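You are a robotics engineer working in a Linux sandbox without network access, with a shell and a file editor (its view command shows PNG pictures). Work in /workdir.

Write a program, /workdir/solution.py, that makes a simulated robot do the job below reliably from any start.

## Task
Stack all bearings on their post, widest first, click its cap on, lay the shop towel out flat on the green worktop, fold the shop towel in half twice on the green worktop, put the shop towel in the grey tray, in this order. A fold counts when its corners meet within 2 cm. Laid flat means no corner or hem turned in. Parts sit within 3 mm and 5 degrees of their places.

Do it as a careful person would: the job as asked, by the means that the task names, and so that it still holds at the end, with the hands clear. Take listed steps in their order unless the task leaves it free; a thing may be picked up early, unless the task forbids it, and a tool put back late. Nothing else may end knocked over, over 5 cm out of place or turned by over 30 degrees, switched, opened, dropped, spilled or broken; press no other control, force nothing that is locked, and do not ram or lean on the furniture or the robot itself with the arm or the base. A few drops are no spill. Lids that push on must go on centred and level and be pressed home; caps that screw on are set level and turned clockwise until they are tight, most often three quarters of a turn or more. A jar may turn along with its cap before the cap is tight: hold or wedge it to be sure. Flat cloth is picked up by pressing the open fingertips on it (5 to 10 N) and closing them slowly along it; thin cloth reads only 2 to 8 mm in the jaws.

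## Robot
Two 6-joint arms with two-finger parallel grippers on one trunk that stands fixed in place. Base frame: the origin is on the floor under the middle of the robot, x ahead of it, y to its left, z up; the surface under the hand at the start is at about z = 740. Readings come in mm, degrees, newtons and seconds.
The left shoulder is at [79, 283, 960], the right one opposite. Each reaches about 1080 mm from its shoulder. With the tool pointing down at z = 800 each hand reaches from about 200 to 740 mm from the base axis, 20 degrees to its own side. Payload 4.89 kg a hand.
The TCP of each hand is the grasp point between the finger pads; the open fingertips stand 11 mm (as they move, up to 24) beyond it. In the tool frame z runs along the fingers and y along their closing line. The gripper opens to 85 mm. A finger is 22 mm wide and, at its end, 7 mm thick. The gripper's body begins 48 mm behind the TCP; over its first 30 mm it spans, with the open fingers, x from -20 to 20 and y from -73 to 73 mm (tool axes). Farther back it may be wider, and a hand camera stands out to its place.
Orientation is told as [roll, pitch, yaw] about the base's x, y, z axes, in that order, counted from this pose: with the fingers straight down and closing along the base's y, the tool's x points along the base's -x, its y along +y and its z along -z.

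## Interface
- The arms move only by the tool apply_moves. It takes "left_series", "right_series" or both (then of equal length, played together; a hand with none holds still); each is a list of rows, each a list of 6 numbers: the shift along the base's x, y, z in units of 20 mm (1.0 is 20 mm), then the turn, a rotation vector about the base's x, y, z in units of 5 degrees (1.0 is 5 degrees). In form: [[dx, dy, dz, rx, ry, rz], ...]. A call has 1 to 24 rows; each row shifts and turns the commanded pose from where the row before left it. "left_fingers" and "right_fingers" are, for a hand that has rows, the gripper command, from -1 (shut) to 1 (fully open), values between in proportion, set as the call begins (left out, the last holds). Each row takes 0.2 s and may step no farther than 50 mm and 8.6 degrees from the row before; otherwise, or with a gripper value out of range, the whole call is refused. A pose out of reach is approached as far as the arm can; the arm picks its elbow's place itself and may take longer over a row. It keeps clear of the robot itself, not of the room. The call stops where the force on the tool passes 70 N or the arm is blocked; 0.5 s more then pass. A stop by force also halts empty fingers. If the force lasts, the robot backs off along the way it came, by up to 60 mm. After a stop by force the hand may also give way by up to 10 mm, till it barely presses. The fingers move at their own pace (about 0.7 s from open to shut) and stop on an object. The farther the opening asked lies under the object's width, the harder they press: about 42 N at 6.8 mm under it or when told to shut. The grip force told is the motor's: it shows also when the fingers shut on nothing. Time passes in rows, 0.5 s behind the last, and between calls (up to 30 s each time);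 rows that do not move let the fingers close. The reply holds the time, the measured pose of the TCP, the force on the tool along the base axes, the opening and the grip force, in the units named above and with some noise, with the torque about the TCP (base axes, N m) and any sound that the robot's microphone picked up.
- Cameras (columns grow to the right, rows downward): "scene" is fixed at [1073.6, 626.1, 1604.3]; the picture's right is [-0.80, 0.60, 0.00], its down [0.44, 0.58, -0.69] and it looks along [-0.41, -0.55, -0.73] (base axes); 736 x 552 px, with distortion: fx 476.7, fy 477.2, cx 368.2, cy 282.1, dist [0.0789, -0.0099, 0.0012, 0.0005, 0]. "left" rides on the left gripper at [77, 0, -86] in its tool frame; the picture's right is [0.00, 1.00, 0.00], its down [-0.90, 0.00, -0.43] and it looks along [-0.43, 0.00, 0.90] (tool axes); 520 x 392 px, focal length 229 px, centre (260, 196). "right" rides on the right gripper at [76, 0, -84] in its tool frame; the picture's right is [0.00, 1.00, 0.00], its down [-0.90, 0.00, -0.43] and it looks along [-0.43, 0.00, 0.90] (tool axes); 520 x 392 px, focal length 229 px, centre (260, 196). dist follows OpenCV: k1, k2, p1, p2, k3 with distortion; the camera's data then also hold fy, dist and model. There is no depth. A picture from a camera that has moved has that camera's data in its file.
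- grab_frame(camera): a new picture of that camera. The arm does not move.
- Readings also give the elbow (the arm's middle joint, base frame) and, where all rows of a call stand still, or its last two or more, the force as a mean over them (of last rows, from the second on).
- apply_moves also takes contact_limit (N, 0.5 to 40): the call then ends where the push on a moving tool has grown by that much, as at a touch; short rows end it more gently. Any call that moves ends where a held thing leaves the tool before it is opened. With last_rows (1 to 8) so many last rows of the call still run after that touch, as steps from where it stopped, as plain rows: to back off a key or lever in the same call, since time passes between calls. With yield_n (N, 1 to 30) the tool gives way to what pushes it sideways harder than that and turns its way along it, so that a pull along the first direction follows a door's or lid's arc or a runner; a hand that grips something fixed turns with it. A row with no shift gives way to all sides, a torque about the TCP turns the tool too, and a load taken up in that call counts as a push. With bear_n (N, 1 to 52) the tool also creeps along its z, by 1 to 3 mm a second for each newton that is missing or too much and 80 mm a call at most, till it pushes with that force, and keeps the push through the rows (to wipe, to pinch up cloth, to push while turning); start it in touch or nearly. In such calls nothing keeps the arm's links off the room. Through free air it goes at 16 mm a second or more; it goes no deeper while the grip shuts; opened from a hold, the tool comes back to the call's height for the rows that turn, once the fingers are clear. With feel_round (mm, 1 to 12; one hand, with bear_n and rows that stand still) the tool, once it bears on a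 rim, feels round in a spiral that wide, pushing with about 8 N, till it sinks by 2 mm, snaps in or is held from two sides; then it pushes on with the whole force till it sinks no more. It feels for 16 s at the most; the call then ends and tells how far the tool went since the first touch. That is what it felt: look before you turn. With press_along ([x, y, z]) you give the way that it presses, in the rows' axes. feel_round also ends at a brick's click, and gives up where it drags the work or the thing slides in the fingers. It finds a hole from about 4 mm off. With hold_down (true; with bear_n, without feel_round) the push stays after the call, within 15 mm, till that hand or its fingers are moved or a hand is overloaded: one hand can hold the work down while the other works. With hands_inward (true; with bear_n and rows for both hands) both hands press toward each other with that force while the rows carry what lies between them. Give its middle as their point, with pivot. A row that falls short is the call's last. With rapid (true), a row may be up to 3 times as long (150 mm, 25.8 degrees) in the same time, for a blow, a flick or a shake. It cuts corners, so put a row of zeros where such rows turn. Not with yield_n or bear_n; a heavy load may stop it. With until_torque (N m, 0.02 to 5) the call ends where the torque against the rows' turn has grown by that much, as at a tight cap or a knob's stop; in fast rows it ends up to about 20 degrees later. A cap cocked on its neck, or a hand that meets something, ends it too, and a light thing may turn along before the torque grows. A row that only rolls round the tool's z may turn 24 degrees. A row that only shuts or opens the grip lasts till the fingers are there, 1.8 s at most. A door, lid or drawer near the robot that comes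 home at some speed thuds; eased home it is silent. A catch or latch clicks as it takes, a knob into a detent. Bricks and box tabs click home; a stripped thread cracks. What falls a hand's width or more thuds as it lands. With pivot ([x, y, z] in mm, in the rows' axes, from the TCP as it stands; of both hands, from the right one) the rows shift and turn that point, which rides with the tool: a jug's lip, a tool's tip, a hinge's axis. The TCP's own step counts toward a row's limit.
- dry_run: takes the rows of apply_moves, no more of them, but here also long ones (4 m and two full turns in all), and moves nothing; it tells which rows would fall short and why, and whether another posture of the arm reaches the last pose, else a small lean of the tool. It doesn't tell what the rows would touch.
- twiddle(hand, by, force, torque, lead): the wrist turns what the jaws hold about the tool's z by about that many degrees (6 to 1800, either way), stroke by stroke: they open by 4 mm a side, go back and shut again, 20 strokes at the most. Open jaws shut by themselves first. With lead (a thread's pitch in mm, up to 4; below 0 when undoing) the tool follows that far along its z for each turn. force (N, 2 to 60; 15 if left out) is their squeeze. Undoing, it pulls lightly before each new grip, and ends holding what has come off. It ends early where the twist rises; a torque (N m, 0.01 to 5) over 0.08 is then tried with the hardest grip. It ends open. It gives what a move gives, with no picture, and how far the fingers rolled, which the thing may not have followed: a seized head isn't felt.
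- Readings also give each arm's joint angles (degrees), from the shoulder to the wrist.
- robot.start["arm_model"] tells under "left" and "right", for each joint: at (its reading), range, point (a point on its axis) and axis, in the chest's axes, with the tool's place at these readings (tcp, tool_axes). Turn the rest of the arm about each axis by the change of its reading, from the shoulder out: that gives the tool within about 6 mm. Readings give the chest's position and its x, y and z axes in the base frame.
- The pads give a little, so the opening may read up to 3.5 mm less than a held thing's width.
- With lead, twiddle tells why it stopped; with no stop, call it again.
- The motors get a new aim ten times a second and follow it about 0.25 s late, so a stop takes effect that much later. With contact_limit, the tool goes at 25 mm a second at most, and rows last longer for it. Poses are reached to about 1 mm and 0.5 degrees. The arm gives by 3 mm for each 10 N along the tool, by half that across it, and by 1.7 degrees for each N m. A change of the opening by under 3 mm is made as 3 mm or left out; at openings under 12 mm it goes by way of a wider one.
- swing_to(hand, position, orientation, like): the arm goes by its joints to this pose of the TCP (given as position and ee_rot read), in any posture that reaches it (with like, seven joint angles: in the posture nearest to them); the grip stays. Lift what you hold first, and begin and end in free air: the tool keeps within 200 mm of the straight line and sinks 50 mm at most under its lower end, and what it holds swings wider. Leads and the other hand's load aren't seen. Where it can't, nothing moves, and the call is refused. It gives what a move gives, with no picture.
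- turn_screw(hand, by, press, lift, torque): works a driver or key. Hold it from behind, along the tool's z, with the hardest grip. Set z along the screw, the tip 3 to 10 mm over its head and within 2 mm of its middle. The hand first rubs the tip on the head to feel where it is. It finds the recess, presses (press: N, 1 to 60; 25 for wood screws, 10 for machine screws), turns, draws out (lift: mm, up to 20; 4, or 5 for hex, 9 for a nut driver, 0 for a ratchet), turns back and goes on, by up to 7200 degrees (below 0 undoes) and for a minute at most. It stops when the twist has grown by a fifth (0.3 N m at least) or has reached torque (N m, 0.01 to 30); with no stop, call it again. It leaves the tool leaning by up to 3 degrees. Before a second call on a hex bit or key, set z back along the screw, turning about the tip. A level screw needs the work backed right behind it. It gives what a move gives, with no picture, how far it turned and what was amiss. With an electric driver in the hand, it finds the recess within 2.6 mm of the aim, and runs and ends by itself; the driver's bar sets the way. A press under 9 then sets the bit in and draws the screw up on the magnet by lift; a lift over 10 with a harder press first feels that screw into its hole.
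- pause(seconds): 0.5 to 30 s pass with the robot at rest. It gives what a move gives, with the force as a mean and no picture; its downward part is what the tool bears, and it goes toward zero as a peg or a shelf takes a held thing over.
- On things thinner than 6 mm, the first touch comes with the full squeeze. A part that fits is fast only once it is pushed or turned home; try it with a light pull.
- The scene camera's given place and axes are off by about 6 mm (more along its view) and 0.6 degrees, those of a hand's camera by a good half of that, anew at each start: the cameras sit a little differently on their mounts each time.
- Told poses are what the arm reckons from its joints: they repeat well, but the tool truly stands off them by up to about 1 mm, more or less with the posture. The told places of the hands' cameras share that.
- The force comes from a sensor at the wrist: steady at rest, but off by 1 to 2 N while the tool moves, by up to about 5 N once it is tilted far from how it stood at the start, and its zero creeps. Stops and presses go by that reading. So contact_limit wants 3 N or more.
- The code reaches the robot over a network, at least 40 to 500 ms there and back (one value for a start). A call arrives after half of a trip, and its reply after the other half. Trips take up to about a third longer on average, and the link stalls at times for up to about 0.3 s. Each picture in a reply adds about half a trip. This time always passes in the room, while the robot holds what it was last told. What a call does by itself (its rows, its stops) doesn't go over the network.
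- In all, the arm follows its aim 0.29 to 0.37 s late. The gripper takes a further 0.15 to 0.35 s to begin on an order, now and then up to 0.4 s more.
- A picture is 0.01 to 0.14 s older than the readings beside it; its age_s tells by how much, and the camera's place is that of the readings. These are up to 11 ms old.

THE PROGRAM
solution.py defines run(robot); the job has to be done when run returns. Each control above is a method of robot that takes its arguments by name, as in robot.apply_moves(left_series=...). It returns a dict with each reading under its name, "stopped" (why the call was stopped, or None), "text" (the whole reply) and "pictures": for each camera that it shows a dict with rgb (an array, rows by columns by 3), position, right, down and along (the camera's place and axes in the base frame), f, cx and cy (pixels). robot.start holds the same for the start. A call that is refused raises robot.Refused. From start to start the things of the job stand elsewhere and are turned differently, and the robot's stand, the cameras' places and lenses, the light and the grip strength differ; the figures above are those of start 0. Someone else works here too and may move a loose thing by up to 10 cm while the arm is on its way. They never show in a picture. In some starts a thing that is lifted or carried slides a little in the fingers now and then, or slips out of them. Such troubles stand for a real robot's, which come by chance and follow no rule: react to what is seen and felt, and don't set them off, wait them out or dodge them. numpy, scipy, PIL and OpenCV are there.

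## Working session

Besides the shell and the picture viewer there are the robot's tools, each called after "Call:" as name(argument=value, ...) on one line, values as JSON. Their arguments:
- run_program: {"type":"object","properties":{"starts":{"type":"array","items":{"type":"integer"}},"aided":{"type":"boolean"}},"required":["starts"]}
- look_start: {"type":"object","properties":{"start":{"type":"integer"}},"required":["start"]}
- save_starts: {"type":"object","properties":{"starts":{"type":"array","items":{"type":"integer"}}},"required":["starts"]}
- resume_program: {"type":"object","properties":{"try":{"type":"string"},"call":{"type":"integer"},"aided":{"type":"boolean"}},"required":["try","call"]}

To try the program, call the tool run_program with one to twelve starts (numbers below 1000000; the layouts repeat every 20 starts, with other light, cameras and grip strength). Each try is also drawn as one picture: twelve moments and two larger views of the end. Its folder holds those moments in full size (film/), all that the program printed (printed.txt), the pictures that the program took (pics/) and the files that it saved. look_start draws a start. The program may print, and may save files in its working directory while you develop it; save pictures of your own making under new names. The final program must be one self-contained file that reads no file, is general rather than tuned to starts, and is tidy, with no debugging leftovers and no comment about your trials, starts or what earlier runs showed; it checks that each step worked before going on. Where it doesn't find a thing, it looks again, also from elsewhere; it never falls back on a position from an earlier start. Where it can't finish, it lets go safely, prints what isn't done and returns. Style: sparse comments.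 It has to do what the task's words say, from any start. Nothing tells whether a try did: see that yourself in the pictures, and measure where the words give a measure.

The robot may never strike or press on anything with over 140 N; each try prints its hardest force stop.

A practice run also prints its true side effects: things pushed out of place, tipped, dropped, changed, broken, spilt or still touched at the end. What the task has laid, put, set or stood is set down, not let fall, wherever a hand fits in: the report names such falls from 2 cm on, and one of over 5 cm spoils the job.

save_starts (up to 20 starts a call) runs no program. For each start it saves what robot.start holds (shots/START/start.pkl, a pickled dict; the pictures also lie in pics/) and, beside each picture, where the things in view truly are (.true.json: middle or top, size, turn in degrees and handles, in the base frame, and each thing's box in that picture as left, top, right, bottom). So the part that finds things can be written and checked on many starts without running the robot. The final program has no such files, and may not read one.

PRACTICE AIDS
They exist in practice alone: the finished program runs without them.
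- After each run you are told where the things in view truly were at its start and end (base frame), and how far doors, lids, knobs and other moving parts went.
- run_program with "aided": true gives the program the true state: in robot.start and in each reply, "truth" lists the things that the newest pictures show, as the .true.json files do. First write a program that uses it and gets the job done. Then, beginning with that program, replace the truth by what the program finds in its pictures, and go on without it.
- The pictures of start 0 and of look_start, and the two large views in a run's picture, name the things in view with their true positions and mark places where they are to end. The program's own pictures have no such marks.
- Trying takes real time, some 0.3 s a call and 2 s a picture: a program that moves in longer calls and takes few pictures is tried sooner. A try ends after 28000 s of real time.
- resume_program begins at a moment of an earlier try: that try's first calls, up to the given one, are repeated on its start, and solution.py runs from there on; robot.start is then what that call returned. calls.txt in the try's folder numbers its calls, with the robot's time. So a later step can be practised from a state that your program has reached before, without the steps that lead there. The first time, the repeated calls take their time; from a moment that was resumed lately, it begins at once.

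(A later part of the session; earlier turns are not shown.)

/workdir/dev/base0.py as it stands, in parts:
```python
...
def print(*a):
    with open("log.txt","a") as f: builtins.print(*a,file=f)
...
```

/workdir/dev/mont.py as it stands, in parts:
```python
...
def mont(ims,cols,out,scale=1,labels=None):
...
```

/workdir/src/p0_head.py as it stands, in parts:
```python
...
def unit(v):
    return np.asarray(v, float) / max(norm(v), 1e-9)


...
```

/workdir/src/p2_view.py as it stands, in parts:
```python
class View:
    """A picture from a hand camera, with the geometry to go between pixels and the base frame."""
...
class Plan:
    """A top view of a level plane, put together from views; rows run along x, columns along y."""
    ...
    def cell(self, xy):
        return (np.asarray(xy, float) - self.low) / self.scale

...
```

```bash
cd /workdir && cat src/p5_cloth.py src/p6_towel.py
```

```text
TOWEL = 400.0
CHECK = 50.0
STRIPE = 5.0


class Cloth:
    """The towel's outline in a plan, and the corners that lie free on the worktop."""

    def __init__(self, plan):
        self.plan = plan
        red, yellow, _ = chroma(plan.rgb)
        core = morph((red > 0.075) & (yellow < 0.55 * red) & plan.seen, cv2.MORPH_OPEN, 5)
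        core = morph(core, cv2.MORPH_CLOSE, 17)
        core = ndimage.binary_fill_holes(largest(core))
        self.found = core.sum() > 0.04 * TOWEL ** 2
        if not self.found:
            return
        rim = morph(core, cv2.MORPH_DILATE, 15) & (red > -0.005) & plan.seen
        self.mask = ndimage.binary_fill_holes(largest(morph(core | rim, cv2.MORPH_OPEN, 3)))
        self.whole = plan.seen[morph(self.mask, cv2.MORPH_DILATE, 7)].all() and not (
            self.mask[[0, -1]].any() or self.mask[:, [0, -1]].any())
        self.points = plan.place(np.argwhere(self.mask))
        self.centre = self.points.mean(0)
        self.cover = len(self.points) / TOWEL ** 2
        self.box = rectangle(plan.outline(self.mask))
        self.edge = self.evenly(plan.outline(self.mask))
        self.stripes = self.paleness()
        self.corners = self.free_corners()

    def paleness(self):
        """A mix of red and green in which towel and worktop are equally dark and the stripes stand out."""
        rgb = cv2.GaussianBlur(self.plan.rgb, (0, 0), 0.8)
        beside = morph(self.mask, cv2.MORPH_DILATE, 25) & ~self.mask & self.plan.seen
        contrast = np.median(rgb[self.mask], 0) - np.median(rgb[beside], 0)
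        mix = np.clip(contrast[0] / max(-contrast[1], 1.0), 1.0, 4.0)
        return np.log(rgb[..., 0] + mix * rgb[..., 1] + 20)

    @staticmethod
    def evenly(outline):
        """The outline smoothed, anticlockwise, one point a millimetre."""
        if cv2.contourArea(outline.astype(np.float32), True) < 0:
            outline = outline[::-1]
        outline = ndimage.gaussian_filter1d(outline, 1.2, axis=0, mode="wrap")
        closed = np.vstack([outline, outline[:1]])
        run = np.r_[0, np.cumsum(np.linalg.norm(np.diff(closed, axis=0), axis=1))]
        at = np.arange(0, run[-1], 1.0)
        return np.stack([np.interp(at, run, closed[:, k]) for k in (0, 1)], 1)

    def around(self, point, radius=35):
        """The way into the cloth from a point of its outline, and the share of cloth about it."""
        near = self.points[np.linalg.norm(self.points - point, axis=1) < radius]
        return unit(near.mean(0) - point), len(near) / (np.pi * radius ** 2)

    def free_corners(self):
        edge, n = self.edge, len(self.edge)
        ahead, behind = np.roll(edge, -25, 0) - edge, np.roll(edge, 25, 0) - edge
        angle = (np.degrees(np.arctan2(behind[:, 1], behind[:, 0]) - np.arctan2(ahead[:, 1], ahead[:, 0]))) % 360
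        corners = []
        for k in np.flatnonzero((angle == ndimage.minimum_filter1d(angle, 31, mode="wrap")) & (angle < 125)):
            lines, bent = [], 0.0
            for way in (1, -1):
                arm = edge[(k + way * np.arange(6, 38)) % n]
                along = np.linalg.svd(arm - arm.mean(0))[2][0]
                along = along * np.sign(along @ (arm[-1] - arm[0]))
                lines.append((arm.mean(0), along))
                bent = max(bent, float(np.std((arm - arm.mean(0)) @ perp(along))))
            (a, u), (b, v) = lines
            skew = abs(np.degrees(np.arcsin(np.clip(u @ v, -1, 1))))
            if skew > 28 or bent > 2.5:
                continue
            tip = a + u * np.linalg.solve(np.c_[u, -v], b - a)[0]
            blunt = norm(tip - edge[k])
            match, lined = self.pattern(tip, u, v)
            quality = match - 0.008 * skew - 0.08 * bent - 0.03 * max(0.0, blunt - 3)
            corners.append(Item(tip=tip, hems=(u, v), inward=unit(u + v), kind=sum(lined) % 2, quality=quality))
        return sorted(corners, key=lambda c: -c.quality)

    def pattern(self, tip, u, v):
        """How well the checks fit a true corner here, and which of its hems carry a stripe."""
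        s = np.arange(1.5, 64.0)
        patch = tip + s[:, None, None] * u + s[None, :, None] * v
        valid = self.plan.values(self.mask.astype(np.float32), patch) > 0.99
        if valid.mean() < 0.5:
            return 0.0, (0, 0)
        seen = self.plan.values(self.stripes, patch)
        seen = seen - ndimage.gaussian_filter(seen * valid, 9) / (ndimage.gaussian_filter(valid * 1.0, 9) + 1e-6)
        seen = seen[valid] - seen[valid].mean()
        best = (0.0, (0, 0))
        for lined in itertools.product((0, 1), repeat=2):
            for slack in itertools.product((-2.0, 0.0, 2.0), repeat=2):
                bands = []
                for has, off in zip(lined, slack):
                    middles = (STRIPE / 2 + 0.5, CHECK + 2 + off) if has else (CHECK - 1 + off,)
                    bands.append(sum(np.exp(-0.5 * ((s - m) / 2.6) ** 2) for m in middles))
                model = np.maximum(bands[0][:, None], bands[1][None, :])[valid]
                best = max(best, (float(unit(model - model.mean()) @ unit(seen)), lined))
        return best


class TowelJob:
    """Flattens the towel, folds it twice and puts it in the tray."""

    def __init__(self, rig, bench):
        self.rig, self.bench = rig, bench
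        self.chance = np.random.default_rng(1)
        self.placed = []
        self.touch = TOP + tip_reach(0)

    def survey(self):
        rig, bench = self.rig, self.bench
        x, y = bench.spot
        rig.travel({"left": PARK["left"], "right": pose((max(x - 70, 380), y), 1090, pitch=8)}, dict.fromkeys(HANDS, 85))
        views = [rig.look("right")]
        rig.travel({"right": pose((min(x + 190, 760), y), 1070, pitch=5)})
        views.append(rig.look("right"))
        cloth = Cloth(Plan(views, (bench.front - 20, y - 330), (x + 380, y + 330), TOP + 2))
        dbg_views("survey", views, spot=bench.spot, front=bench.front)
        dbg_towel("survey")
        if not cloth.found:
            raise Unfinished("the towel is not in sight")
        dbg("survey", rig.state["clock"], cloth.cover, cloth.box.sides, [(c.tip.round(), round(c.quality, 2), c.kind) for c in cloth.corners if c.quality > 0.2])
        return cloth

    @staticmethod
    def hold(point, inward, depth=20.0, width=44.0, kind=None, worth=0.0):
        """A pinch at the towel's outline: one finger just outside it, the other pushing cloth against it."""
        return Item(point=point, inward=inward, xy=point + depth * inward, width=width, kind=kind, worth=worth)

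    def holds(self, cloth):
        """Places to take the towel by: its corners, as far as they are known, and points of its outline."""
        corners = [self.hold(c.tip, c.inward, kind=c.kind, worth=min(c.quality, 0.7) / 0.7)
                   for c in cloth.corners if c.quality > 0.36]
        for place, kind in self.placed:
            near = cloth.edge[np.linalg.norm(cloth.edge - place, axis=1) < 45]
            if len(near) and all(norm(c.point - place) > 60 for c in corners):
                point = min(near[::3], key=lambda p: cloth.around(p)[1])
                corners.append(self.hold(point, cloth.around(point)[0], 22, 50, kind, 0.6))
        others = []
        for point in cloth.edge[::20]:
            inward, share = cloth.around(point)
            if share < 0.53 and all(norm(c.point - point) > 70 for c in corners):
                others.append(self.hold(point, inward, 22, 54, worth=0.5 - share))
        return corners, others

    def pairs(self, cloth):
        """Pairs of holds, the most promising first."""
        corners, others = self.holds(cloth)
        rated = []
        for a, b in itertools.combinations(corners + others, 2):
            chord = b.xy - a.xy
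            if norm(chord) < 150:
                continue
            rating = a.worth + b.worth + min(norm(chord), 330) / 400 + 0.25 * abs(unit(chord)[1])
            if a.kind is not None and b.kind is not None:
                if a.kind == b.kind or norm(chord) > TOWEL + 10:
                    continue
                rating += 2.0 + 0.5 * unit(cloth.centre - (a.xy + b.xy) / 2)[0]
            elif a.kind is not None:
                rating += 0.8 * min(abs(unit(chord) @ perp(unit(cloth.centre - a.xy))), 0.55) / 0.55
            rated.append((rating + self.chance.normal(0, 0.05), a, b))
        return [pair[1:] for pair in sorted(rated, key=lambda r: -r[0])]

    def stance(self, hand, hold, later=0.0):
        """The pose for a pinch, turned so that the wrist also has room for a later turn."""
        middle = self.rig.neutral_yaw(hand, hold.xy) - later / 2
        yaw = middle + wrap(heading(hold.inward) + 90 - middle, 180)
        options = [pose(hold.xy, self.touch, y) for y in (yaw, yaw - 180 * np.sign(yaw - middle))]
        return [p for p in options if abs(p[5] - middle) + abs(later) / 2 < 165 and self.bench.clear(p, hold.width)]

    def assign(self, holds, later=None):
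        """Poses for taking the holds (a dict by hand), or None if the arms cannot."""
        options = [self.stance(hand, hold, (later or {}).get(hand, 0.0)) for hand, hold in holds.items()]
        for choice in itertools.product(*options):
            poses = dict(zip(holds, choice))
            if self.rig.reaches({hand: [shifted(p, dz=140), p] for hand, p in poses.items()}):
                return poses
        return None

    def pinch(self, holds, poses):
        """Presses the fingertips on the cloth and shuts them; True if every hand has cloth."""
        rig = self.rig
        if not rig.travel({hand: shifted(p, dz=140) for hand, p in poses.items()}, {h: holds[h].width for h in holds}):
            return False
        todo = dict(poses)
        for attempt in range(3):
            widths = {hand: holds[hand].width + 6 * attempt for hand in todo}
            rig.move({h: [shifted(p, dz=25), at_height(p, TOP + 6 + tip_reach(widths[h]))] for h, p in todo.items()},
                     widths, step=32)
            rig.stay(todo, 6, bear_n=8)
            rig.stay(todo, 3, dict.fromkeys(todo, 0), bear_n=8)
            rig.move({hand: shifted(p, dz=14) for hand, p in todo.items()}, dict.fromkeys(todo, 0), step=8)
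            todo = {h: shifted(p, *(4 * holds[h].inward)) for h, p in todo.items() if not self.has_cloth(h)}
            if not todo:
                return True
        return False

    def has_cloth(self, hand):
        return self.rig.opening(hand) > 0.95

    def let_go(self, hands, opening=30):
        self.rig.grip(dict.fromkeys(hands, opening))
        self.rig.move({hand: at_height(self.rig.pose(hand), max(TOP + 170, self.rig.pose(hand)[2])) for hand in hands})

    @staticmethod
    def abreast(centre, z, span, angle, yaws):
        """Poses of both hands at the ends of a chord that points from the right hand to the left."""
        return {hand: pose(centre + SIDE[hand] * span / 2 * direction(angle), z, yaws[hand]) for hand in HANDS}

    def swing(self, ways, rows):
        """Moves from pose to pose in a number of rows, starting and ending gently."""
        start = {hand: self.rig.pose(hand) for hand in ways}
        return self.rig.move({h: start[h] + eased(rows)[:, None] * (p - start[h]) for h, p in ways.items()})

    def stretch(self, limit):
        """Draws the hands apart till the cloth is taut; gives their distance."""
        rig = self.rig
        ends = {hand: rig.pose(hand) for hand in HANDS}
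        chord = (ends["left"] - ends["right"])[:2]
        extra = (limit - norm(chord)) / 2
        if extra > 2:
            rig.move({h: shifted(p, *(SIDE[h] * extra * unit(chord))) for h, p in ends.items()}, step=6, contact_limit=3.5)
        return norm((rig.pose("left") - rig.pose("right"))[:2])

    def turns(self, cloth, holds):
        """How far each wrist turns between taking the towel and laying it out."""
        chord = unit(holds["left"].xy - holds["right"].xy)
        away = -perp(chord)
        flipped = (cloth.centre - holds["left"].xy) @ away > 0
        turns = {}
        for hand, hold in holds.items():
            turns[hand] = wrap(90 - heading(chord))
            slant = wrap(heading(hold.inward) - heading(away))
            if flipped and abs(slant) < 70:
                turns[hand] -= 2 * slant
        return turns

    def spread(self, cloth):
        """Takes the towel by two points, stretches it in the air and draws it out on the worktop."""
        rig, bench = self.rig, self.bench
        for pair in self.pairs(cloth)[:12]:
            for left, right in sorted((pair, pair[::-1]), key=lambda p: -p[0].xy[1]):
                holds = {"left": left, "right": right}
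                if unit(left.xy - right.xy)[1] < -0.3:
                    continue
                turns = self.turns(cloth, holds)
                poses = self.assign(holds, turns)
                if poses:
                    break
            if poses:
                break
        else:
            return False
        dbg_cloth(cloth, [h.xy for h in holds.values()])
        dbg("spread", [(h.xy.round(), h.kind, round(h.worth, 2)) for h in holds.values()], turns)
        self.placed = []
        if not self.pinch(holds, poses):
            self.let_go(HANDS, 50)
            return True
        chord = (poses["left"] - poses["right"])[:2]
        start, angle, span = (poses["left"] + poses["right"])[:2] / 2, heading(chord), norm(chord)
        x, y = bench.spot
        aloft, high = np.array([max(x - 170, 400), y]), self.touch + TOWEL + 20
        slack = max(min(span, 300), 0.8 * span)
        path = [self.abreast(start + t * (aloft - start), self.touch + 14 + min(1.0, 0.25 + t) * (high - self.touch - 14),
                             span + t * (slack - span), angle + t * wrap(90 - angle),
                             {hand: poses[hand][5] + t * turns[hand] for hand in HANDS}) for t in np.r_[0, eased(10)]]
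        rig.move({hand: [p[hand] for p in path] for hand in HANDS})
        yaws = {hand: path[-1][hand][5] for hand in HANDS}
        span = self.stretch(1.4 * TOWEL) - 10 if all(map(self.has_cloth, HANDS)) else slack
        dbg("   taut", span)
        dbg_peek(rig, "hanging")
        end = x + TOWEL / 2 - 22
        self.swing(self.abreast(np.array([end - TOWEL - 45, y]), high, span, 90, yaws), 7)
        rig.stay(HANDS, 3)
        top, low = rig.pose("left")[:3], self.touch + RELEASE
        path = [self.abreast(np.array([top[0] + t * (end - top[0]), y]), high + min(1.0, 1.03 * t) * (low - high),
                             min(span, np.interp(t, (0.45, 0.8), (span, TOWEL + 10))), 90, yaws) for t in eased(22)]
        rig.move({hand: [p[hand] for p in path] for hand in HANDS})
        self.placed = [(rig.pose(hand)[:2] + (12, 12 * SIDE[hand]), holds[hand].kind) for hand in HANDS
                       if holds[hand].kind is not None and self.has_cloth(hand)]
        self.let_go(HANDS)
        return True

    @staticmethod
    def is_flat(cloth):
        return cloth.cover > 0.955 and sum(c.quality > 0.45 for c in cloth.corners) >= 4

    def flatten(self, tries):
        for _ in range(tries):
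            cloth = self.survey()
            if self.is_flat(cloth):
                break
            self.spread(cloth)
        else:
            cloth = self.survey()
        dbg_cloth(cloth)
        return cloth

    def halve(self, holds, centre, way):
        """Lifts the towel by the ends of its middle line, so that the halves hang together, and lays it down along way."""
        rig = self.rig
        poses = self.assign(holds)
        if not poses:
            return False
        if not self.pinch(holds, poses):
            self.let_go(poses, 50)
            return False
        middle = sum(p[:2] for p in poses.values()) / len(poses)
        drop = TOWEL / 2
        over = {hand: shifted(p, *(centre - middle)) for hand, p in poses.items()}
        self.swing({h: shifted(p, *(-(drop / 2 + 40) * way), dz=drop + 25) for h, p in over.items()}, 12)
        if len(poses) == 2:
            span = norm((rig.pose("left") - rig.pose("right"))[:2])
            dbg("   span", span, self.stretch(span + 40))
        rig.stay(poses, 3)
        dbg_peek(rig, "halved")
        self.swing({h: shifted(rig.pose(h), *((drop + 40) * way), dz=self.touch + 8 - rig.pose(h)[2]) for h in poses}, 16)
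        self.let_go(poses)
        return True
```

```bash
cd /workdir && cat dev/dbg.py dev/main_exp4.py dev/build.sh dev/load.py dev/mont.py; cat runs/007_start0/log.txt | cut -c1-260 | head -120
```

```text
import builtins, pickle, time
import numpy as _np
_np.set_printoptions(precision=1, suppress=True, linewidth=220)
TRUTH = {}
def dbg(*a):
    with open("log.txt", "a") as f: builtins.print(*[round(float(x), 2) if isinstance(x, (float, _np.floating)) else x for x in a], file=f)
def dbg_if(c, *a):
    if c: dbg(*a)
def dbg_truth(r):
    t = r.get('truth') or []
    if isinstance(t, dict): t = t['things']
    for x in t: TRUTH[x['name']] = x
def dbg_towel(tag=''):
    t = TRUTH.get('shop towel')
    if t: dbg('   TRUE', tag, [[int(v) for v in c] for c in t['own_corners']], t['lies_open'], t['top_z'])
def dbg_move(rig, rows, fingers, options):
    s = rig.state
    dbg('      mv', s['clock'], len(next(iter(rows.values()))), {k[0]: round(float(v)) for k, v in (fingers or {}).items()} or '', {k: v for k, v in options.items() if k != 'rapid'} or '',
        *[f"|{h[0]} {rig.pose(h)} F{rig.force(h)} o{s[h+'_opening']}/{s[h+'_finger_force']:.0f}" for h in rows], (s['stopped'] or '')[:110], *[f'{k}={v}' for k, v in s.items() if 'sound' in k or 'heard' in k])
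_COUNT = {}
def dbg_save(tag, obj):
    _COUNT[tag] = _COUNT.get(tag, -1) + 1
    with open(f'{tag}_{_COUNT[tag]:02d}.pkl', 'wb') as f: pickle.dump((obj, dict(TRUTH)), f)
def dbg_views(tag, views, **extra):
    dbg_save(tag, dict(views=[(v.picture, v.tool, v.opening) for v in views], **extra))
def dbg_image(tag, rgb):
    import cv2
    _COUNT['i' + tag] = _COUNT.get('i' + tag, -1) + 1
    cv2.imwrite(f"{tag}_{_COUNT['i'+tag]:02d}.jpg", _np.clip(rgb, 0, 255).astype('uint8')[..., ::-1])
def draw_cloth(c, marks=(), truth=None):
    import cv2
    v = _np.clip(c.plan.rgb, 0, 255).astype('uint8').copy()
    P = lambda p: tuple(int(round(x)) for x in c.plan.cell(p[:2])[::-1])
    if c.found:
        cv2.polylines(v, [_np.array([P(p) for p in c.edge])], True, (255, 255, 255), 1)
        for k in c.corners:
            cv2.putText(v, f'{k.quality:.2f}/{k.kind}', P(k.tip + (-6, -30)), 0, 0.7, (255, 255, 0) if k.quality > 0.45 else (0, 0, 0), 2)
        cv2.putText(v, f'{c.cover:.2f} {c.box.sides[0]:.0f}x{c.box.sides[1]:.0f}', (5, v.shape[0] - 10), 0, 0.8, (255, 255, 0), 2)
    t = truth or TRUTH.get('shop towel')
    if t:
        for i, p in enumerate(t['own_corners']): cv2.circle(v, P(p), 7, (0, 255, 255) if i % 2 else (255, 0, 255), 2)
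    for p in marks: cv2.circle(v, P(p), 6, (0, 0, 255), -1)
    return v
def dbg_cloth(c, marks=()):
    dbg_image('cloth', draw_cloth(c, marks))
def dbg_peek(rig, tag):
    if 'truth' in rig.robot.start:
        dbg_truth(rig.robot.grab_frame(camera='scene')); dbg_towel(tag)
TOP=740.0
PARK={"left":pose((430,470),1050),"right":pose((430,-520),1050)}
RELEASE=5
def run(robot):
    global RELEASE
    dbg(time.time()); dbg_truth(robot.start)
    rig=Rig(robot)
    RELEASE=5 if int(robot.start['left_position'][0])%2 else 22
    dbg('RELEASE',RELEASE)
    rig.travel({'left':PARK['left'],'right':pose((500,-300),1100)}); rig.look('right'); rig.look('left')
    post=np.array(TRUTH['bearing post']['centre']); W=post[:2]+(274,-350)
    tr=TRUTH['grey tray']; tc=np.array(tr.get('top',tr.get('centre')))[:2]; ty=wrap(tr['yaw'],90)
    ymax=tc[1]+130*(abs(np.cos(np.radians(ty)))+abs(np.sin(np.radians(ty))))
    def clear(p,w):
        cam=p[:3]+axes(p)@[77,0,-86]
        return norm(cam[:2]-post[:2])>45
    bench=Item(front=W[0]-394,spot=np.array([max(W[0]-394+35,350)+200,max((ymax+W[1]+285)/2,W[1]+285-240)]),clear=clear)
    job=TowelJob(rig,bench)
    cloth=job.flatten(4)
    if cloth.cover<0.88: return
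    C=np.array(TRUTH['shop towel']['own_corners'])[:,:2]
    mids=(C+np.roll(C,1,0))/2; mids=mids[np.argsort(mids[:,0])]
    u=unit(mids[3]-mids[0])
    ok=job.halve({'left':job.hold(mids[0],u,19,44),'right':job.hold(mids[3],-u,19,44)},bench.spot,perp(u))
    cloth=job.survey(); dbg_cloth(cloth)
    if not ok: return
    b=cloth.box; v=b.axes[1]
    def edge(p,d):
        e=cloth.edge[np.abs((cloth.edge-p)@perp(d))<8]; return p+d*((e-p)@d).max()
    ok=job.halve({'left':job.hold(edge(b.centre,v),-v,19,44),'right':job.hold(edge(b.centre,-v),v,21,48)},bench.spot,b.axes[0])
    cloth=job.survey(); dbg_cloth(cloth)
    if not ok: return
    b=cloth.box; u=b.axes[0]
    holds={'right':job.hold(edge(b.centre,u),-u,22,50)}
    poses=job.assign(holds)
    if poses and job.pinch(holds,poses):
        p=poses['right']; d=direction(ty); yaw=p[5]+wrap(ty-heading(u))
        job.swing({'right':shifted(p,*(-110*u),dz=260)},10); dbg_peek(rig,'carry')
        job.swing({'right':pose(tc-110*d,job.touch+260,yaw)},14)
        rig.stay(['right'],3)
        job.swing({'right':pose(tc-110*d,job.touch+200,yaw)},4)
        job.swing({'right':pose(tc+90*d,job.touch+14,yaw)},14)
        job.let_go(['right'])
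        rig.travel({'right':pose(tc+(30,0),1000,0,15)},{'right':85}); rig.look('right'); dbg_towel('tray')
    dbg(time.time())
#!/bin/bash
# usage: build.sh main.py  (debug build)
cd /workdir; cat dev/dbg.py src/p[0-8]*.py ${1:-src/p9_main.py} > solution.py; python3 -c "import ast;ast.parse(open('solution.py').read())"; date
import glob,sys,os,re
sys.path.insert(0,'/workdir/dev')
from mont import mont
exec(open('/workdir/dev/dbg.py').read())
def dbg(*a): print(*[round(float(x), 2) if isinstance(x, (float, _np.floating)) else x for x in a])
exec(''.join(open(f).read() for f in sorted(glob.glob('/workdir/src/p*.py'))))
import sys,cv2,numpy as np,os
def mont(ims,cols,out,scale=1,labels=None):
    ims=[cv2.resize(i,None,fx=scale,fy=scale,interpolation=cv2.INTER_CUBIC if scale>1 else cv2.INTER_AREA) for i in ims]
    h=max(i.shape[0] for i in ims); w=max(i.shape[1] for i in ims)
    rows=(len(ims)+cols-1)//cols
    M=np.zeros((rows*h,cols*w,3),np.uint8)
    for k,i in enumerate(ims):
        if i.ndim==2: i=cv2.cvtColor(i,cv2.COLOR_GRAY2BGR)
        i=i.copy()
        if labels: cv2.putText(i,labels[k],(4,16),0,0.5,(0,255,255),1,cv2.LINE_AA)
        M[k//cols*h:k//cols*h+i.shape[0],k%cols*w:k%cols*w+i.shape[1]]=i
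    cv2.imwrite(out,M)
if __name__=='__main__':
    cols=int(sys.argv[1]); sc=float(sys.argv[2]); fs=sys.argv[3:]
    mont([cv2.imread(f) for f in fs],cols,'/workdir/pics/m.png',sc,[os.path.basename(f)[:-4] for f in fs])
1798187662.37
RELEASE 22
      mv 1.5 3   |l [ 429.7  469.5 1050.3   -0.3   -0.2   -0. ] F[ 0.3 -0.1  0.3] o85.1/0 |r [ 500.  -299.7 1099.9    0.3   -0.1    0.1] F[0.  0.2 0.1] o85.1/0 
      mv 4.2 3 {'l': 85, 'r': 85}  |l [ 430.3  471.  1049.9    0.3    0.4    0. ] F[ 0.1  0.4 -0.1] o85.1/0 |r [ 568.2 -164.8 1089.8   -0.7    8.2    0. ] F[-0.1  1.   0.7] o85.1/0 
      mv 6.5 3   |r [ 759.3 -165.  1070.2    0.3    5.3    0.1] F[ 0.2 -0.1  0.6] o85.1/0 
   TRUE survey [[684, -205, 741], [627, -290, 759], [769, -255, 741], [806, -76, 744]] 0.25 815.0
survey 6.5 0.24 [237.8 211.7] [(array([810., -71.]), np.float64(0.55), 1)]
spread [(array([802., -89.]), 1, np.float64(0.79)), (array([ 787., -272.]), None, 0.07)] {'left': 4.619434776181208, 'right': 4.619434776181208}
      mv 11.1 10 {'l': 44, 'r': 54}  |l [800.3 -90.6 904.5  -0.1  -0.2 -24.3] F[ 0.  -0.1  0.2] o44.0/0 |r [ 787.4 -272.3  904.4    0.    -0.5   38.9] F[-0.1  0.   0.3] o54.4/0 
      mv 13.1 5 {'l': 44, 'r': 54}  |l [802.6 -88.9 767.8  -0.1   0.  -24.2] F[ 0.1 -0.5  0.3] o44.0/0 |r [ 787.4 -272.4  766.3    0.     0.2   39.4] F[0.1 0.6 0.1] o54.4/0 
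      mv 15.3 6  {'bear_n': 8} |l [802.6 -89.8 760.9  -0.5  -0.1 -24.4] F[-1.3  0.3  5.3] o44.4/1 |r [ 787.2 -272.5  761.2    0.4    0.2   39.5] F[-1.4  0.2  5.9] o54.8/2 
      mv 18.2 3 {'l': 0, 'r': 0} {'bear_n': 8} |l [802.6 -90.8 763.8  -0.1  -0.4 -24.6] F[-0.7 -2.1  7.8] o1.9/42 |r [ 787.4 -271.7  765.8    0.1    0.    39.3] F[-0.2  1.9  8. ] o3.0/42 
      mv 19.8 2 {'l': 0, 'r': 0}  |l [801.5 -88.2 772.3   0.    0.3 -24.2] F[ 0.2 -0.5 -0.1] o1.9/42 |r [ 786.1 -273.1  773.4    0.     0.2   39.3] F[-0.3  0.2  0.7] o3.0/42 
      mv 24.4 18   |l [ 467.9  -72.7 1183.4    0.3    0.3  -19.7] F[ 0.3 -0.1 -0.2] o1.9/41 |r [ 468.1 -256.5 1184.2   -0.2    0.    43.5] F[ 0.5  0.1 -0.2] o3.0/41 
      mv 27.7 32  {'contact_limit': 3.5} |l [ 467.7  -25.6 1184.4    0.2    0.2  -19.7] F[ 0.3 -2.5  0.2] o1.9/41 |r [ 468.2 -303.7 1183.6    0.1   -0.2   43.4] F[-0.5  2.3  0. ] o3.0/42 stopped in row 10 (right hand): the force on the tool changed by as much 
   taut 268.1
   TRUE hanging [[438, -60, 816], [385, -307, 859], [468, -300, 1144], [465, -24, 1167]] 0.15 1196.0
      mv 30.9 7   |l [ 370.7  -29.7 1183.7   -0.3   -0.1  -19.7] F[ 0.4 -0.3  0. ] o1.9/42 |r [ 371.5 -299.7 1184.2    0.    -0.1   43.8] F[ 0.1  0.6 -0.4] o3.0/42 
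      mv 32.6 3   |l [ 370.9  -29.8 1183.7   -0.3   -0.1  -19.7] F[ 0.5 -0.5 -0. ] o1.9/42 |r [ 371.4 -300.1 1184.2    0.    -0.1   43.9] F[-0.2  0.7 -0.3] o3.0/42 
      mv 38.0 22   |l [816.5 -31.3 785.6   0.2  -0.3 -19.8] F[-0.3 -0.6  0. ] o1.9/42 |r [ 816.1 -298.7  785.7   -0.2    0.2   43.4] F[-1.   0.5  0.2] o3.0/41 
      mv 39.6 1 {'l': 30, 'r': 30}  |l [816.5 -31.5 785.5   0.3   0.2 -19.8] F[-0.1 -0.3  0.2] o30.0/0 |r [ 816.1 -298.7  785.6   -0.2    0.2   43.4] F[-0.9  0.4  0.3] o30.0/0 
      mv 41.3 3   |l [816.2 -31.  910.1   0.3   0.1 -19.8] F[ 0.1 -0.3 -0.2] o30.0/0 |r [ 816.1 -299.   910.6   -0.2    0.2   43.4] F[-0.2  0.1 -0.6] o30.0/0 
      mv 44.5 10 {'l': 85, 'r': 85}  |l [ 430.4  469.7 1050.     0.    -0.2    0.2] F[ 0.3 -0.7  0. ] o85.1/0 |r [ 567.9 -164.3 1089.5    0.3    7.9    0.4] F[0.3 0.9 0. ] o84.7/0 
      mv 46.6 3   |r [ 759.9 -165.5 1070.9   -0.2    5.4    0.1] F[0.  0.8 0.5] o84.7/0 
   TRUE survey [[456, -62, 741], [486, -288, 742], [825, -299, 741], [832, -17, 741]] 0.74 788.0
survey 46.6 0.72 [392.9 321.8] [(array([459., -61.]), np.float64(0.85), 0), (array([ 502., -344.]), np.float64(0.36), 1)]
spread [(array([474., -73.]), 0, 1.0), (array([ 515., -328.]), 1, np.float64(0.52))] {'left': 83.20429274079589, 'right': -92.35281242818678}
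      mv 51.6 9 {'l': 44, 'r': 44}  |l [ 475.5  -73.5  904.9   -0.1    0.  -126.9] F[-0.5 -0.5 -0.1] o44.0/0 |r [ 515.1 -328.2  903.4   -0.1   -0.3  -39.5] F[0.3 0.3 0.4] o43.7/0 
      mv 54.5 5 {'l': 44, 'r': 44}  |l [ 473.4  -73.5  767.6   -0.1    0.  -126.9] F[ 0.4 -0.3  0.2] o44.0/0 |r [ 514.9 -328.9  768.7    0.3   -0.1  -39.5] F[-0.1  0.   0.4] o44.0/0 
      mv 56.8 6  {'bear_n': 8} |l [ 474.4  -74.2  761.3    0.4    0.1 -126.9] F[0.  0.2 5.2] o44.4/1 |r [ 515.  -328.8  763.4    0.4   -0.1  -39.6] F[-0.8  0.1  5.6] o44.0/1 
      mv 63.2 3 {'l': 0, 'r': 0} {'bear_n': 8} |l [ 475.2  -75.3  764.     0.4   -0.1 -127. ] F[ 1.3 -4.2  7.6] o2.2/8 |r [ 515.5 -328.1  766.1    0.6   -0.2  -39.6] F[-0.5  2.7  7.9] o3.3/42 
      mv 64.6 2 {'l': 0, 'r': 0}  |l [ 472.9  -71.6  773.6   -0.2   -0.1 -127.3] F[ 0.8 -3.3 -0.5] o2.2/9 |r [ 514.2 -327.9  774.7   -0.3    0.4  -39. ] F[-0.8  3.4 -0.4] o3.3/42 
      mv 69.9 21   |l [ 467.8  -36.3 1184.5   -0.5    0.   -43.7] F[-0.3 -3.3  0.1] o2.2/8 |r [ 468.1 -293.6 1183.3   -0.3    0.  -131.4] F[0.6 3.4 0. ] o3.3/42 
      mv 71.3 26  {'contact_limit': 3.5} |l [ 467.7  -33.2 1184.4   -0.4    0.1  -43.8] F[-0.3 -0.1  0.3] o2.2/8 |r [ 468.2 -296.4 1183.5   -0.1   -0.3 -131.5] F[-0.4 -0.1 -0.1] o3.0/41 stopped in row 3 (left hand): the force on the tool changed by as much as 
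   taut 253.2
   TRUE hanging [[471, -37, 1161], [489, -256, 1152], [523, -308, 831], [451, -69, 796]] 0.14 1177.0
      mv 74.3 7   |l [ 370.6  -38.6 1183.6    0.2    0.1  -43.9] F[ 0.3 -0.2  0. ] o2.2/8 |r [ 371.3 -291.4 1184.5   -0.1   -0.2 -131.9] F[ 0.   0.4 -0.1] o3.0/42 
      mv 76.0 3   |l [ 371.   -38.6 1183.5    0.1    0.1  -43.9] F[ 0.3 -0.5 -0.1] o2.2/8 |r [ 370.9 -291.9 1184.3   -0.1   -0.2 -131.9] F[-0.2  0.7  0.1] o3.0/42 
      mv 81.4 22   |l [816.1 -38.4 786.1   0.1   0.1 -43.9] F[-0.4 -0.2  0.1] o2.2/8 |r [ 816.3 -291.2  785.9    0.1    0.2 -131.8] F[-0.5  0.1  0.1] o3.0/42 
      mv 83.2 1 {'l': 30, 'r': 30}  |l [816.1 -38.4 786.    0.1   0.1 -43.9] F[-0.4 -0.1 -0.1] o30.3/0 |r [ 816.3 -291.3  785.9    0.1    0.2 -131.8] F[-0.6  0.2 -0.1] o30.0/0 
      mv 84.9 3   |l [816.2 -38.2 910.    0.1   0.  -43.9] F[ 0.  -0.2 -0.2] o30.3/0 |r [ 816.3 -291.4  910.     0.2    0.3 -131.8] F[-0.3  0.  -0.6] o30.0/0 
      mv 88.8 10 {'l': 85, 'r': 85}  |l [ 430.6  470.  1050.1    0.2    0.1   -0.2] F[-0.2 -0.3  0. ] o84.7/0 |r [ 568.5 -166.1 1090.     0.     7.9   -0.1] F[0.2 0.5 0. ] o85.1/0 
      mv 91.1 3   |r [ 759.9 -164.7 1070.1   -0.1    5.5   -0.1] F[-0.4  0.4  0.1] o85.1/0 
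   TRUE survey [[848, -32, 751], [838, -264, 741], [525, -281, 744], [471, -54, 752]] 0.75 772.0
survey 91.1 0.73 [389.7 315.4] [(array([853., -25.]), np.float64(0.69), 0), (array([470., -46.]), np.float64(0.55), 1)]
spread [(array([840., -40.]), 0, np.float64(0.98)), (array([484., -60.]), 1, np.float64(0.79))] {'left': 180.0404704483965, 'right': 1.413512181885153}
      mv 95.9 10 {'l': 44, 'r': 44}  |l [839.6 -40.4 903.9   0.   -0.3 -43.5] F[-0.1 -0.1  0.3] o44.8/0 |r [484.1 -60.  903.3  -0.1  -0.2  46. ] F[-0.3  0.2  0. ] o44.0/0 
      mv 98.0 5 {'l': 44, 'r': 44}  |l [840.3 -39.5 768.2  -0.1  -0.1 -43.5] F[ 0.  -0.4 -0.1] o44.8/0 |r [483.9 -59.1 768.2  -0.1  -0.2  46. ] F[0.  1.  0.2] o44.0/0 
      mv 100.2 6  {'bear_n': 8} |l [839.8 -39.3 761.2  -0.4  -0.2 -43.6] F[-0.6  0.4  5. ] o45.1/1 |r [484.7 -59.4 762.6  -0.5  -0.2  45.9] F[-0.8  0.1  5.6] o44.4/1 
      mv 102.8 3 {'l': 0, 'r': 0} {'bear_n': 8} |l [837.9 -40.8 763.6  -0.5   0.2 -43.5] F[-6.  -2.7  7.8] o1.5/42 |r [487.  -59.8 765.2  -0.3  -0.5  45.8] F[ 6.3 -1.9  8.2] o2.2/42 
      mv 104.2 2 {'l': 0, 'r': 0}  |l [837.8 -39.  771.6  -0.1   0.6 -43.1] F[-9.8 -0.9  0. ] o1.5/42 |r [484.3 -59.5 775.3  -0.2  -0.5  46.2] F[ 9.5  0.4 -0.4] o2.2/42 
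      mv 110.2 33   |l [ 599.1   11.7 1159.7    0.2   -0.7   82.6] F[ 0.  -0.3 -0.4] o1.5/42 |r [ 453.7 -272.1 1157.3    0.4    0.9   46.9] F[-0.1  0.7  0.2] o2.2/42 
      mv 114.0 33   |l [ 472.1  -14.2 1185.6    0.5   -0.5  136.3] F[ 0.7 -0.5 -0.1] o1.5/42 |r [ 465.  -315.  1182.7    0.5    0.8   47.4] F[-0.5  1.3 -0.4] o2.2/42 
      mv 116.2 22  {'contact_limit': 3.5} |l [ 471.6    5.6 1185.     0.6   -0.4  136.3] F[ 0.1 -2.6  0.1] o1.5/42 |r [ 464.4 -333.2 1183.1    0.6    0.7   47.5] F[-0.4  2.8 -0.2] o2.2/41 stopped in row 5 (left hand): the force on the tool changed by as much a
   taut 328.88
   TRUE hanging [[478, 0, 1180], [430, 10, 812], [442, -363, 817], [463, -334, 1167]] 0.11 1180.0
      mv 120.0 7   |l [ 371.5    0.  1184.7   -0.4   -0.3  136.7] F[ 0.5 -0.8 -0.1] o1.5/42 |r [ 371.2 -330.1 1184.2    0.     0.3   47. ] F[-0.5  1.3 -0.3] o2.2/42 
      mv 121.7 3   |l [ 371.5    0.  1184.7   -0.4   -0.3  136.7] F[ 0.5 -0.8 -0.1] o1.5/42 |r [ 371.2 -330.1 1184.2    0.     0.3   47. ] F[-0.4  1.3 -0.3] o2.2/42 
      mv 127.1 22   |l [815.8  -1.7 786.2   0.1   0.2 136.6] F[-0.1 -0.5 -0.3] o1.5/41 |r [ 816.  -329.3  785.5    0.1   -0.2   47.5] F[-0.7  0.5 -0.6] o2.2/42 
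      mv 128.9 1 {'l': 30, 'r': 30}  |l [815.7  -1.7 786.1   0.1   0.2 136.6] F[ 0.1 -0.3  0. ] o29.6/0 |r [ 815.9 -329.4  785.6    0.1   -0.3   47.5] F[-0.9  0.3 -0.5] o30.3/0 
      mv 130.6 3   |l [815.4  -1.7 909.3   0.1   0.3 136.6] F[-0.2 -0.3 -0.1] o29.6/0 |r [ 815.4 -329.7  909.9    0.1   -0.3   47.5] F[-0.6  0.5  0.5] o30.3/0 
      mv 134.3 9 {'l': 85, 'r': 85}  |l [ 430.8  470.7 1050.1    0.1   -0.2    0.2] F[-0.1 -0.4 -0.3] o85.1/0 |r [ 568.8 -165.  1090.6   -0.1    8.1   -0.1] F[-0.3  1.2  0.4] o85.1/0 
      mv 136.5 3   |r [ 759.1 -164.2 1069.5    0.1    5.1   -0. ] F[0.  0.9 0.1] o85.1/0 
   TRUE survey [[868, 19, 741], [480, 43, 751], [462, -346, 743], [823, -343, 758]] 0.99 758.0
survey 136.5 0.95 [394.8 392.3] [(array([482.,  49.]), np.float64(0.76), 1), (array([871.,  22.]), np.float64(0.69), 0), (array([ 464., -345.]), np.float64(0.37), 0)]
spread [(array([494.,  33.]), 1, 1.0), (array([ 477., -330.]), 0, np.float64(0.53))] {'left': 100.82260588244975, 'right': -98.97267872087883}
      mv 140.9 10 {'l': 44, 'r': 44}  |l [ 493.6   32.3  904.    -0.3    0.2 -141.9] F[-0.3  0.1  0.1] o44.4/0 |r [ 477.6 -330.4  903.5    0.1    0.   -42. ] F[-0.5  0.4  0. ] o44.0/0 
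      mv 143.1 5 {'l': 44, 'r': 44}  |l [ 494.7   32.7  768.1    0.1    0.1 -141.7] F[-0.2 -0.4  0.5] o44.4/0 |r [ 476.6 -330.9  768.1   -0.2   -0.2  -41.9] F[-0.4  0.4  0.6] o44.0/0 
      mv 145.3 6  {'bear_n': 8} |l [ 495.    32.6  761.4    0.7   -0.1 -141.7] F[ 0.1 -0.4  5. ] o44.8/1 |r [ 477.1 -330.5  762.8    0.2   -0.2  -41.9] F[-0.7  0.4  4.9] o44.4/1 
      mv 151.7 3 {'l': 0, 'r': 0} {'bear_n': 8} |l [ 495.6   30.8  764.3    0.7    0.  -141.8] F[ 0.6 -4.8  8.2] o1.9/42 |r [ 476.8 -328.9  765.4    0.1   -0.2  -41.6] F[0.2 5.3 8.1] o2.2/11 
      mv 153.5 2 {'l': 0, 'r': 0}  |l [ 493.1   33.1  774.7    0.    -0.3 -141.8] F[-0.1 -7.   0.1] o1.5/42 |r [ 477.  -328.9  775.1   -0.1    0.2  -42.1] F[-0.4  7.1 -0.4] o2.2/11 
      mv 159.6 21   |l [ 466.7  -12.8 1183.3   -0.4    0.3  -40.7] F[-0.1  0.1  0. ] o1.5/42 |r [ 467.9 -317.6 1183.8   -0.2   -0.1 -140.7] F[ 0.1  0.1 -0.1] o2.2/12 
      mv 162.1 22  {'contact_limit': 3.5} |l [ 466.6   15.3 1183.1   -0.5    0.3  -40.8] F[ 0.1 -2.4 -0.2] o1.5/42 |r [ 467.7 -345.4 1184.    -0.3    0.  -140.7] F[-0.8  2.8  0.3] o2.2/12 stopped in row 7 (left hand): the force on the tool changed by as much a
   taut 350.7
   TRUE hanging [[462, 49, 806], [468, 14, 1185], [468, -344, 1159], [451, -329, 801]] 0.15 1185.0
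      mv 165.1 7   |l [ 372.1   10.6 1184.4    0.1    0.   -40.9] F[-0.1 -0.4 -0.2] o1.5/42 |r [ 371.  -340.7 1183.5    0.1   -0.3 -141.1] F[-0.1  0.6  0.1] o2.2/10 
      mv 166.7 3   |l [ 372.1   10.5 1184.3    0.1    0.   -40.9] F[ 0.2 -0.3 -0.4] o1.5/42 |r [ 371.3 -340.7 1183.5    0.1   -0.2 -141.1] F[-0.   0.4  0.1] o2.2/11 
      mv 172.2 22   |l [815.7  10.6 786.2   0.   -0.3 -41. ] F[-0.2  0.   0.1] o1.5/42 |r [ 816.  -340.7  786.1   -0.1    0.1 -140.7] F[-0.5 -0.4  0. ] o2.2/12 
      mv 174.0 1 {'l': 30, 'r': 30}  |l [815.6  10.6 786.4   0.1  -0.3 -41. ] F[-0.2 -0.   0.2] o29.6/0 |r [ 815.9 -340.6  786.3   -0.1    0.1 -140.7] F[-0.5 -0.2  0.2] o30.3/0 
      mv 175.6 3   |l [815.7  11.  909.3   0.1  -0.4 -41. ] F[ 0.4 -0.7  0.3] o29.6/0 |r [ 815.8 -340.6  909.8    0.     0.1 -140.7] F[-0.3  0.   0. ] o30.3/0 
      mv 179.5 10 {'l': 85, 'r': 85}  |l [ 430.7  468.9 1050.8    0.1    0.3   -0.3] F[-0.3 -0.2  0. ] o85.1/0 |r [ 567.5 -165.  1090.     0.1    7.9   -0.3] F[-0.1  0.7  0.1] o85.1/0 
      mv 181.7 3   |r [ 760.  -164.3 1070.2   -0.3    5.3    0.2] F[-0.1  0.7  0.8] o85.1/0 
   TRUE survey [[450, 30, 749], [842, 30, 741], [844, -357, 743], [465, -348, 752]] 0.97 752.0
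survey 181.7 0.95 [395. 392.] [(array([452.,  33.]), np.float64(0.8), 0), (array([844.,  30.]), np.float64(0.64), 1), (array([ 846., -353.]), np.float64(0.64), 0)]
      mv 185.9 10 {'l': 44, 'r': 44}  |l [ 475.5 -159.8  903.5    0.     0.3  -90.7] F[0.4 0.  0. ] o44.4/0 |r [ 824.8 -163.7  903.6    0.3   -0.2   89.3] F[0.  0.  0.3] o44.4/0 
      mv 188.8 5 {'l': 44, 'r': 44}  |l [ 475.8 -159.6  768.2   -0.4   -0.3  -90.6] F[-0.1 -0.3  0.5] o44.4/0 |r [ 823.4 -163.   768.    -0.3   -0.2   89.2] F[-0.6 -0.1  0.3] o44.4/0 
      mv 191.0 6  {'bear_n': 8} |l [ 476.4 -159.7  762.    -0.4   -0.3  -90.6] F[-1.   1.1  5.8] o44.4/1 |r [ 823.9 -162.9  762.8   -0.1   -0.2   89.3] F[-1.4 -0.1  5.6] o44.8/2 
      mv 197.5 3 {'l': 0, 'r': 0} {'bear_n': 8} |l [ 476.6 -160.2  763.9   -0.1   -0.4  -90.6] F[-1.4 -0.7  8.2] o0.0/34 |r [ 823.6 -163.   765.2   -0.2   -0.3   89.3] F[-3.4  0.2  7.8] o2.2/11 
      mv 198.8 2 {'l': 0, 'r': 0}  |l [ 475.8 -158.4  774.7    0.1    0.   -90.6] F[-0.2 -0.3 -0.3] o0.0/34 |r [ 824.1 -163.4  773.2    0.1    0.1   89.3] F[-0.9  0.1  0.5] o2.2/11 stopped in row 2 (left hand): the held thing left the tool; the commanded pose 
      mv 200.2 2 {'l': 50}  |l [ 480.5 -159.   766.6    0.1    0.1  -90.6] F[-0.1 -0.5  0. ] o50.0/0 
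      mv 202.4 6  {'bear_n': 8} |l [ 481.8 -159.3  759.9    0.7    0.   -90.4] F[0.1 1.2 5.3] o50.7/1 
      mv 206.0 3 {'l': 0} {'bear_n': 8} |l [ 483.2 -159.6  763.8    0.8   -0.3  -90.4] F[ 5.3 -1.1  8.2] o2.2/42 
      mv 207.5 2 {'l': 0}  |l [ 480.6 -158.6  773.5   -0.3    0.4  -90.8] F[ 8.  -0.1 -0.4] o2.2/42 
      mv 210.5 12   |l [ 467.7 -275.6  949.8    0.4    0.   -90.6] F[11.3 -0.4 -0.3] o2.2/42 |r [ 811.2 -286.9  958.3    0.4   -0.1   89.4] F[-11.3   1.   -0.3] o3.0/13 
      mv 212.0 4  {'contact_limit': 3.5} |l [ 468.2 -275.5  950.6    0.5   -0.2  -90.4] F[ 6.4 -0.8 -0.4] o2.2/42 |r [ 809.  -286.7  958.1    0.4   -0.1   89.5] F[-6.8  0.8 -0.2] o3.0/12 stopped in row 2 (left hand): the force on the tool changed by as much as
   span 343.69 340.98
      mv 213.6 3   |l [ 468.7 -276.7  949.5   -0.2   -0.1  -90.8] F[ 6.7 -0.5 -0.1] o2.2/42 |r [ 808.8 -287.   959.1    0.3   -0.1   89.4] F[-6.9  0.7 -0.2] o3.0/12 
   TRUE halved [[439, -237, 775], [825, -266, 783], [843, -329, 783], [466, -311, 783]] 0.21 950.0
      mv 218.4 16   |l [471.4 -36.9 772.6   0.   -0.1 -90.7] F[ 7.3 -0.5  0.4] o2.2/42 |r [811.8 -47.  773.4   0.3  -0.1  89.5] F[-7.1 -0.9  1.6] o3.0/12 
      mv 221.6 1 {'l': 30, 'r': 30}  |l [473.7 -36.5 773.1   0.4  -0.1 -90.6] F[ 0.2 -0.1  0.2] o30.3/0 |r [810.  -47.  774.1   0.6  -0.1  89.6] F[-1.  -0.2  0.3] o29.6/0 
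      mv 223.2 3   |l [467.7 -36.4 908.2  -0.3  -0.2 -90.5] F[-0.1 -0.2 -0.2] o30.3/0 |r [814.6 -47.4 908.5  -0.5   0.1  89.6] F[-0.1  0.  -0.3] o29.6/0 
      mv 225.9 8 {'l': 85, 'r': 85}  |l [ 430.7  469.5 1049.8   -0.2    0.1   -0.3] F[ 0.2 -0.6 -0.1] o85.1/0 |r [ 567.5 -164.7 1089.9    0.3    7.9   -0.2] F[-0.2  0.6  0.2] o85.1/0 
      mv 228.1 3   |r [ 759.7 -164.4 1070.4   -0.4    5.1   -0.2] F[-0.1  0.6  0.6] o85.1/0 
   TRUE survey [[435, -162, 741], [830, -179, 741], [834, -237, 747], [454, -219, 752]] 0.55 760.0
survey 228.1 0.54 [401.1 228.3] [(array([ 837., -237.]), np.float64(0.71), 0), (array([448., -14.]), np.float64(0.23), 0)]
      mv 233.0 9 {'l': 44, 'r': 48}  |l [644.7 -34.7 904.7   0.   -0.1  -2.2] F[ 0.1 -0.1 -0.2] o44.0/0 |r [ 638.1 -213.6  903.8    0.1    0.2   -2.4] F[-0.4  0.5 -0.1] o48.1/0 
      mv 235.9 5 {'l': 44, 'r': 48}  |l [643.2 -35.2 767.7   0.   -0.1  -2.2] F[ 0.1 -0.4  0.1] o44.0/0 |r [ 636.9 -215.4  767.4    0.2   -0.4   -1.9] F[-0.1  0.6  0.2] o48.1/0 
      mv 238.1 6  {'bear_n': 8} |l [643.5 -36.2 761.6  -0.4   0.1  -2.4] F[-1.4 -0.1  5.8] o44.4/1 |r [ 637.2 -214.2  761.8    0.5   -0.4   -1.8] F[-1.7  0.2  5.6] o48.5/2 
      mv 244.6 3 {'l': 0, 'r': 0} {'bear_n': 8} |l [643.4 -38.7 764.5  -0.7   0.   -2.4] F[-0.6 -8.1  7.8] o3.3/42 |r [ 637.6 -212.8  765.3    0.4   -0.6   -1.9] F[-0.7  5.5  8.1] o5.2/4 
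      mv 245.9 2 {'l': 0, 'r': 0}  |l [643.7 -31.7 772.8   0.7   0.3  -2.4] F[-0.3 -0.4  0. ] o3.3/42 |r [ 636.  -216.2  773.6   -0.5    0.2   -2.5] F[-0.3  0.3 -0.4] o0.0/12 stopped in row 2 (right hand): the held thing left the tool; the commanded pose is no
      mv 248.0 2 {'r': 54}  |r [ 637.  -210.2  766.6    0.    -0.2   -2.1] F[-0.5 -0.2  0.6] o54.4/0 
      mv 250.2 6  {'bear_n': 8} |r [ 636.9 -209.6  760.7    0.5   -0.2   -2. ] F[-1.7  0.7  5.7] o55.1/2 
      mv 252.7 3 {'r': 0} {'bear_n': 8} |r [ 638.7 -207.   765.5    0.6   -0.3   -2.3] F[1.2 8.  9. ] o1.9/41 
      mv 254.1 2 {'r': 0}  |r [ 635.7 -210.2  773.6    0.4    0.2   -2.4] F[0.6 9.9 0.1] o1.9/42 
      mv 257.5 12   |l [501.6 -71.1 989.6  -0.3   0.2  -2.2] F[ -1.3 -13.1  -0.9] o3.3/42 |r [ 494.  -247.7  988.4    0.     0.    -2.1] F[ 1.1 13.6  0.3] o1.9/42 
      mv 258.9 4  {'contact_limit': 3.5} |l [500.9 -72.7 989.4  -0.2   0.1  -2.4] F[-0.7 -7.2 -0.5] o3.3/42 |r [ 494.4 -246.6  988.6   -0.1    0.1   -2.2] F[0.3 6.9 0.3] o1.9/42 stopped in row 2 (left hand): the force on the tool changed by as much as was aske
   span 176.76 174.02
      mv 260.5 3   |l [501.6 -72.9 989.   -0.1   0.1  -2.4] F[-0.6 -7.5 -0.6] o3.3/42 |r [ 494.5 -246.6  988.4   -0.1    0.1   -2.2] F[0.4 6.9 0. ] o1.9/42 
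   TRUE halved [[471, -89, 748], [550, -125, 779], [547, -224, 790], [465, -243, 819]] 0.19 984.0
      mv 265.3 16   |l [740.8 -82.9 773.8   0.    0.2  -2. ] F[-1.7 -7.6  2. ] o3.3/42 |r [ 733.8 -256.   772.4   -0.4    0.    -2.1] F[0.2 7.9 1.5] o1.9/42 
```

```bash
cd /workdir && cat > dev/t_zoom.py <<'EOF'
exec(open('/workdir/dev/load.py').read())
ims=[];lab=[]
for f in sys.argv[1:]:
    d,T=pickle.load(open(f,'rb'))
    views=[View(*v) for v in d['views']]
    for c in T['shop towel']['own_corners']:
        c=np.array(c); 
        cc=np.mean(T['shop towel']['own_corners'],0)
        m=c[:2]+unit(cc[:2]-c[:2])*20
        p=Plan(views,m-60,m+60,742,0.5)
        v=np.clip(p.rgb,0,255).astype('uint8')[...,::-1].copy()
        cv2.circle(v,tuple(int(x) for x in p.cell(c[:2])[::-1]),3,(255,255,0),1)
        ims.append(v); lab.append(f.split('/')[1][4:]+' '+f[-6:-4]+' z%d'%c[2])
mont(ims,8,'/workdir/pics/m.png',1,lab)
EOF
python3 dev/t_zoom.py runs/007_start0/survey_0[234].pkl runs/007_start13/survey_0[34].pkl runs/007_start9/survey_0[1234].pkl runs/007_start2/survey_0[234].pkl; python3 -c "
import pickle
d,T=pickle.load(open('/workdir/runs/007_start0/survey_04.pkl','rb'));print(T['shop towel'])"
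```

```text
{'name': 'shop towel', 'centre': [647.0, -163.0, 741.0], 'corners': [[844.0, -357.0, 743.0], [842.0, 30.0, 741.0], [450.0, 30.0, 749.0], [471.0, -356.0, 741.0]], 'top_z': 752.0, 'own_corners': [[450.0, 30.0, 749.0], [842.0, 30.0, 741.0], [844.0, -357.0, 743.0], [465.0, -348.0, 752.0]], 'lies_open': 0.97}
```

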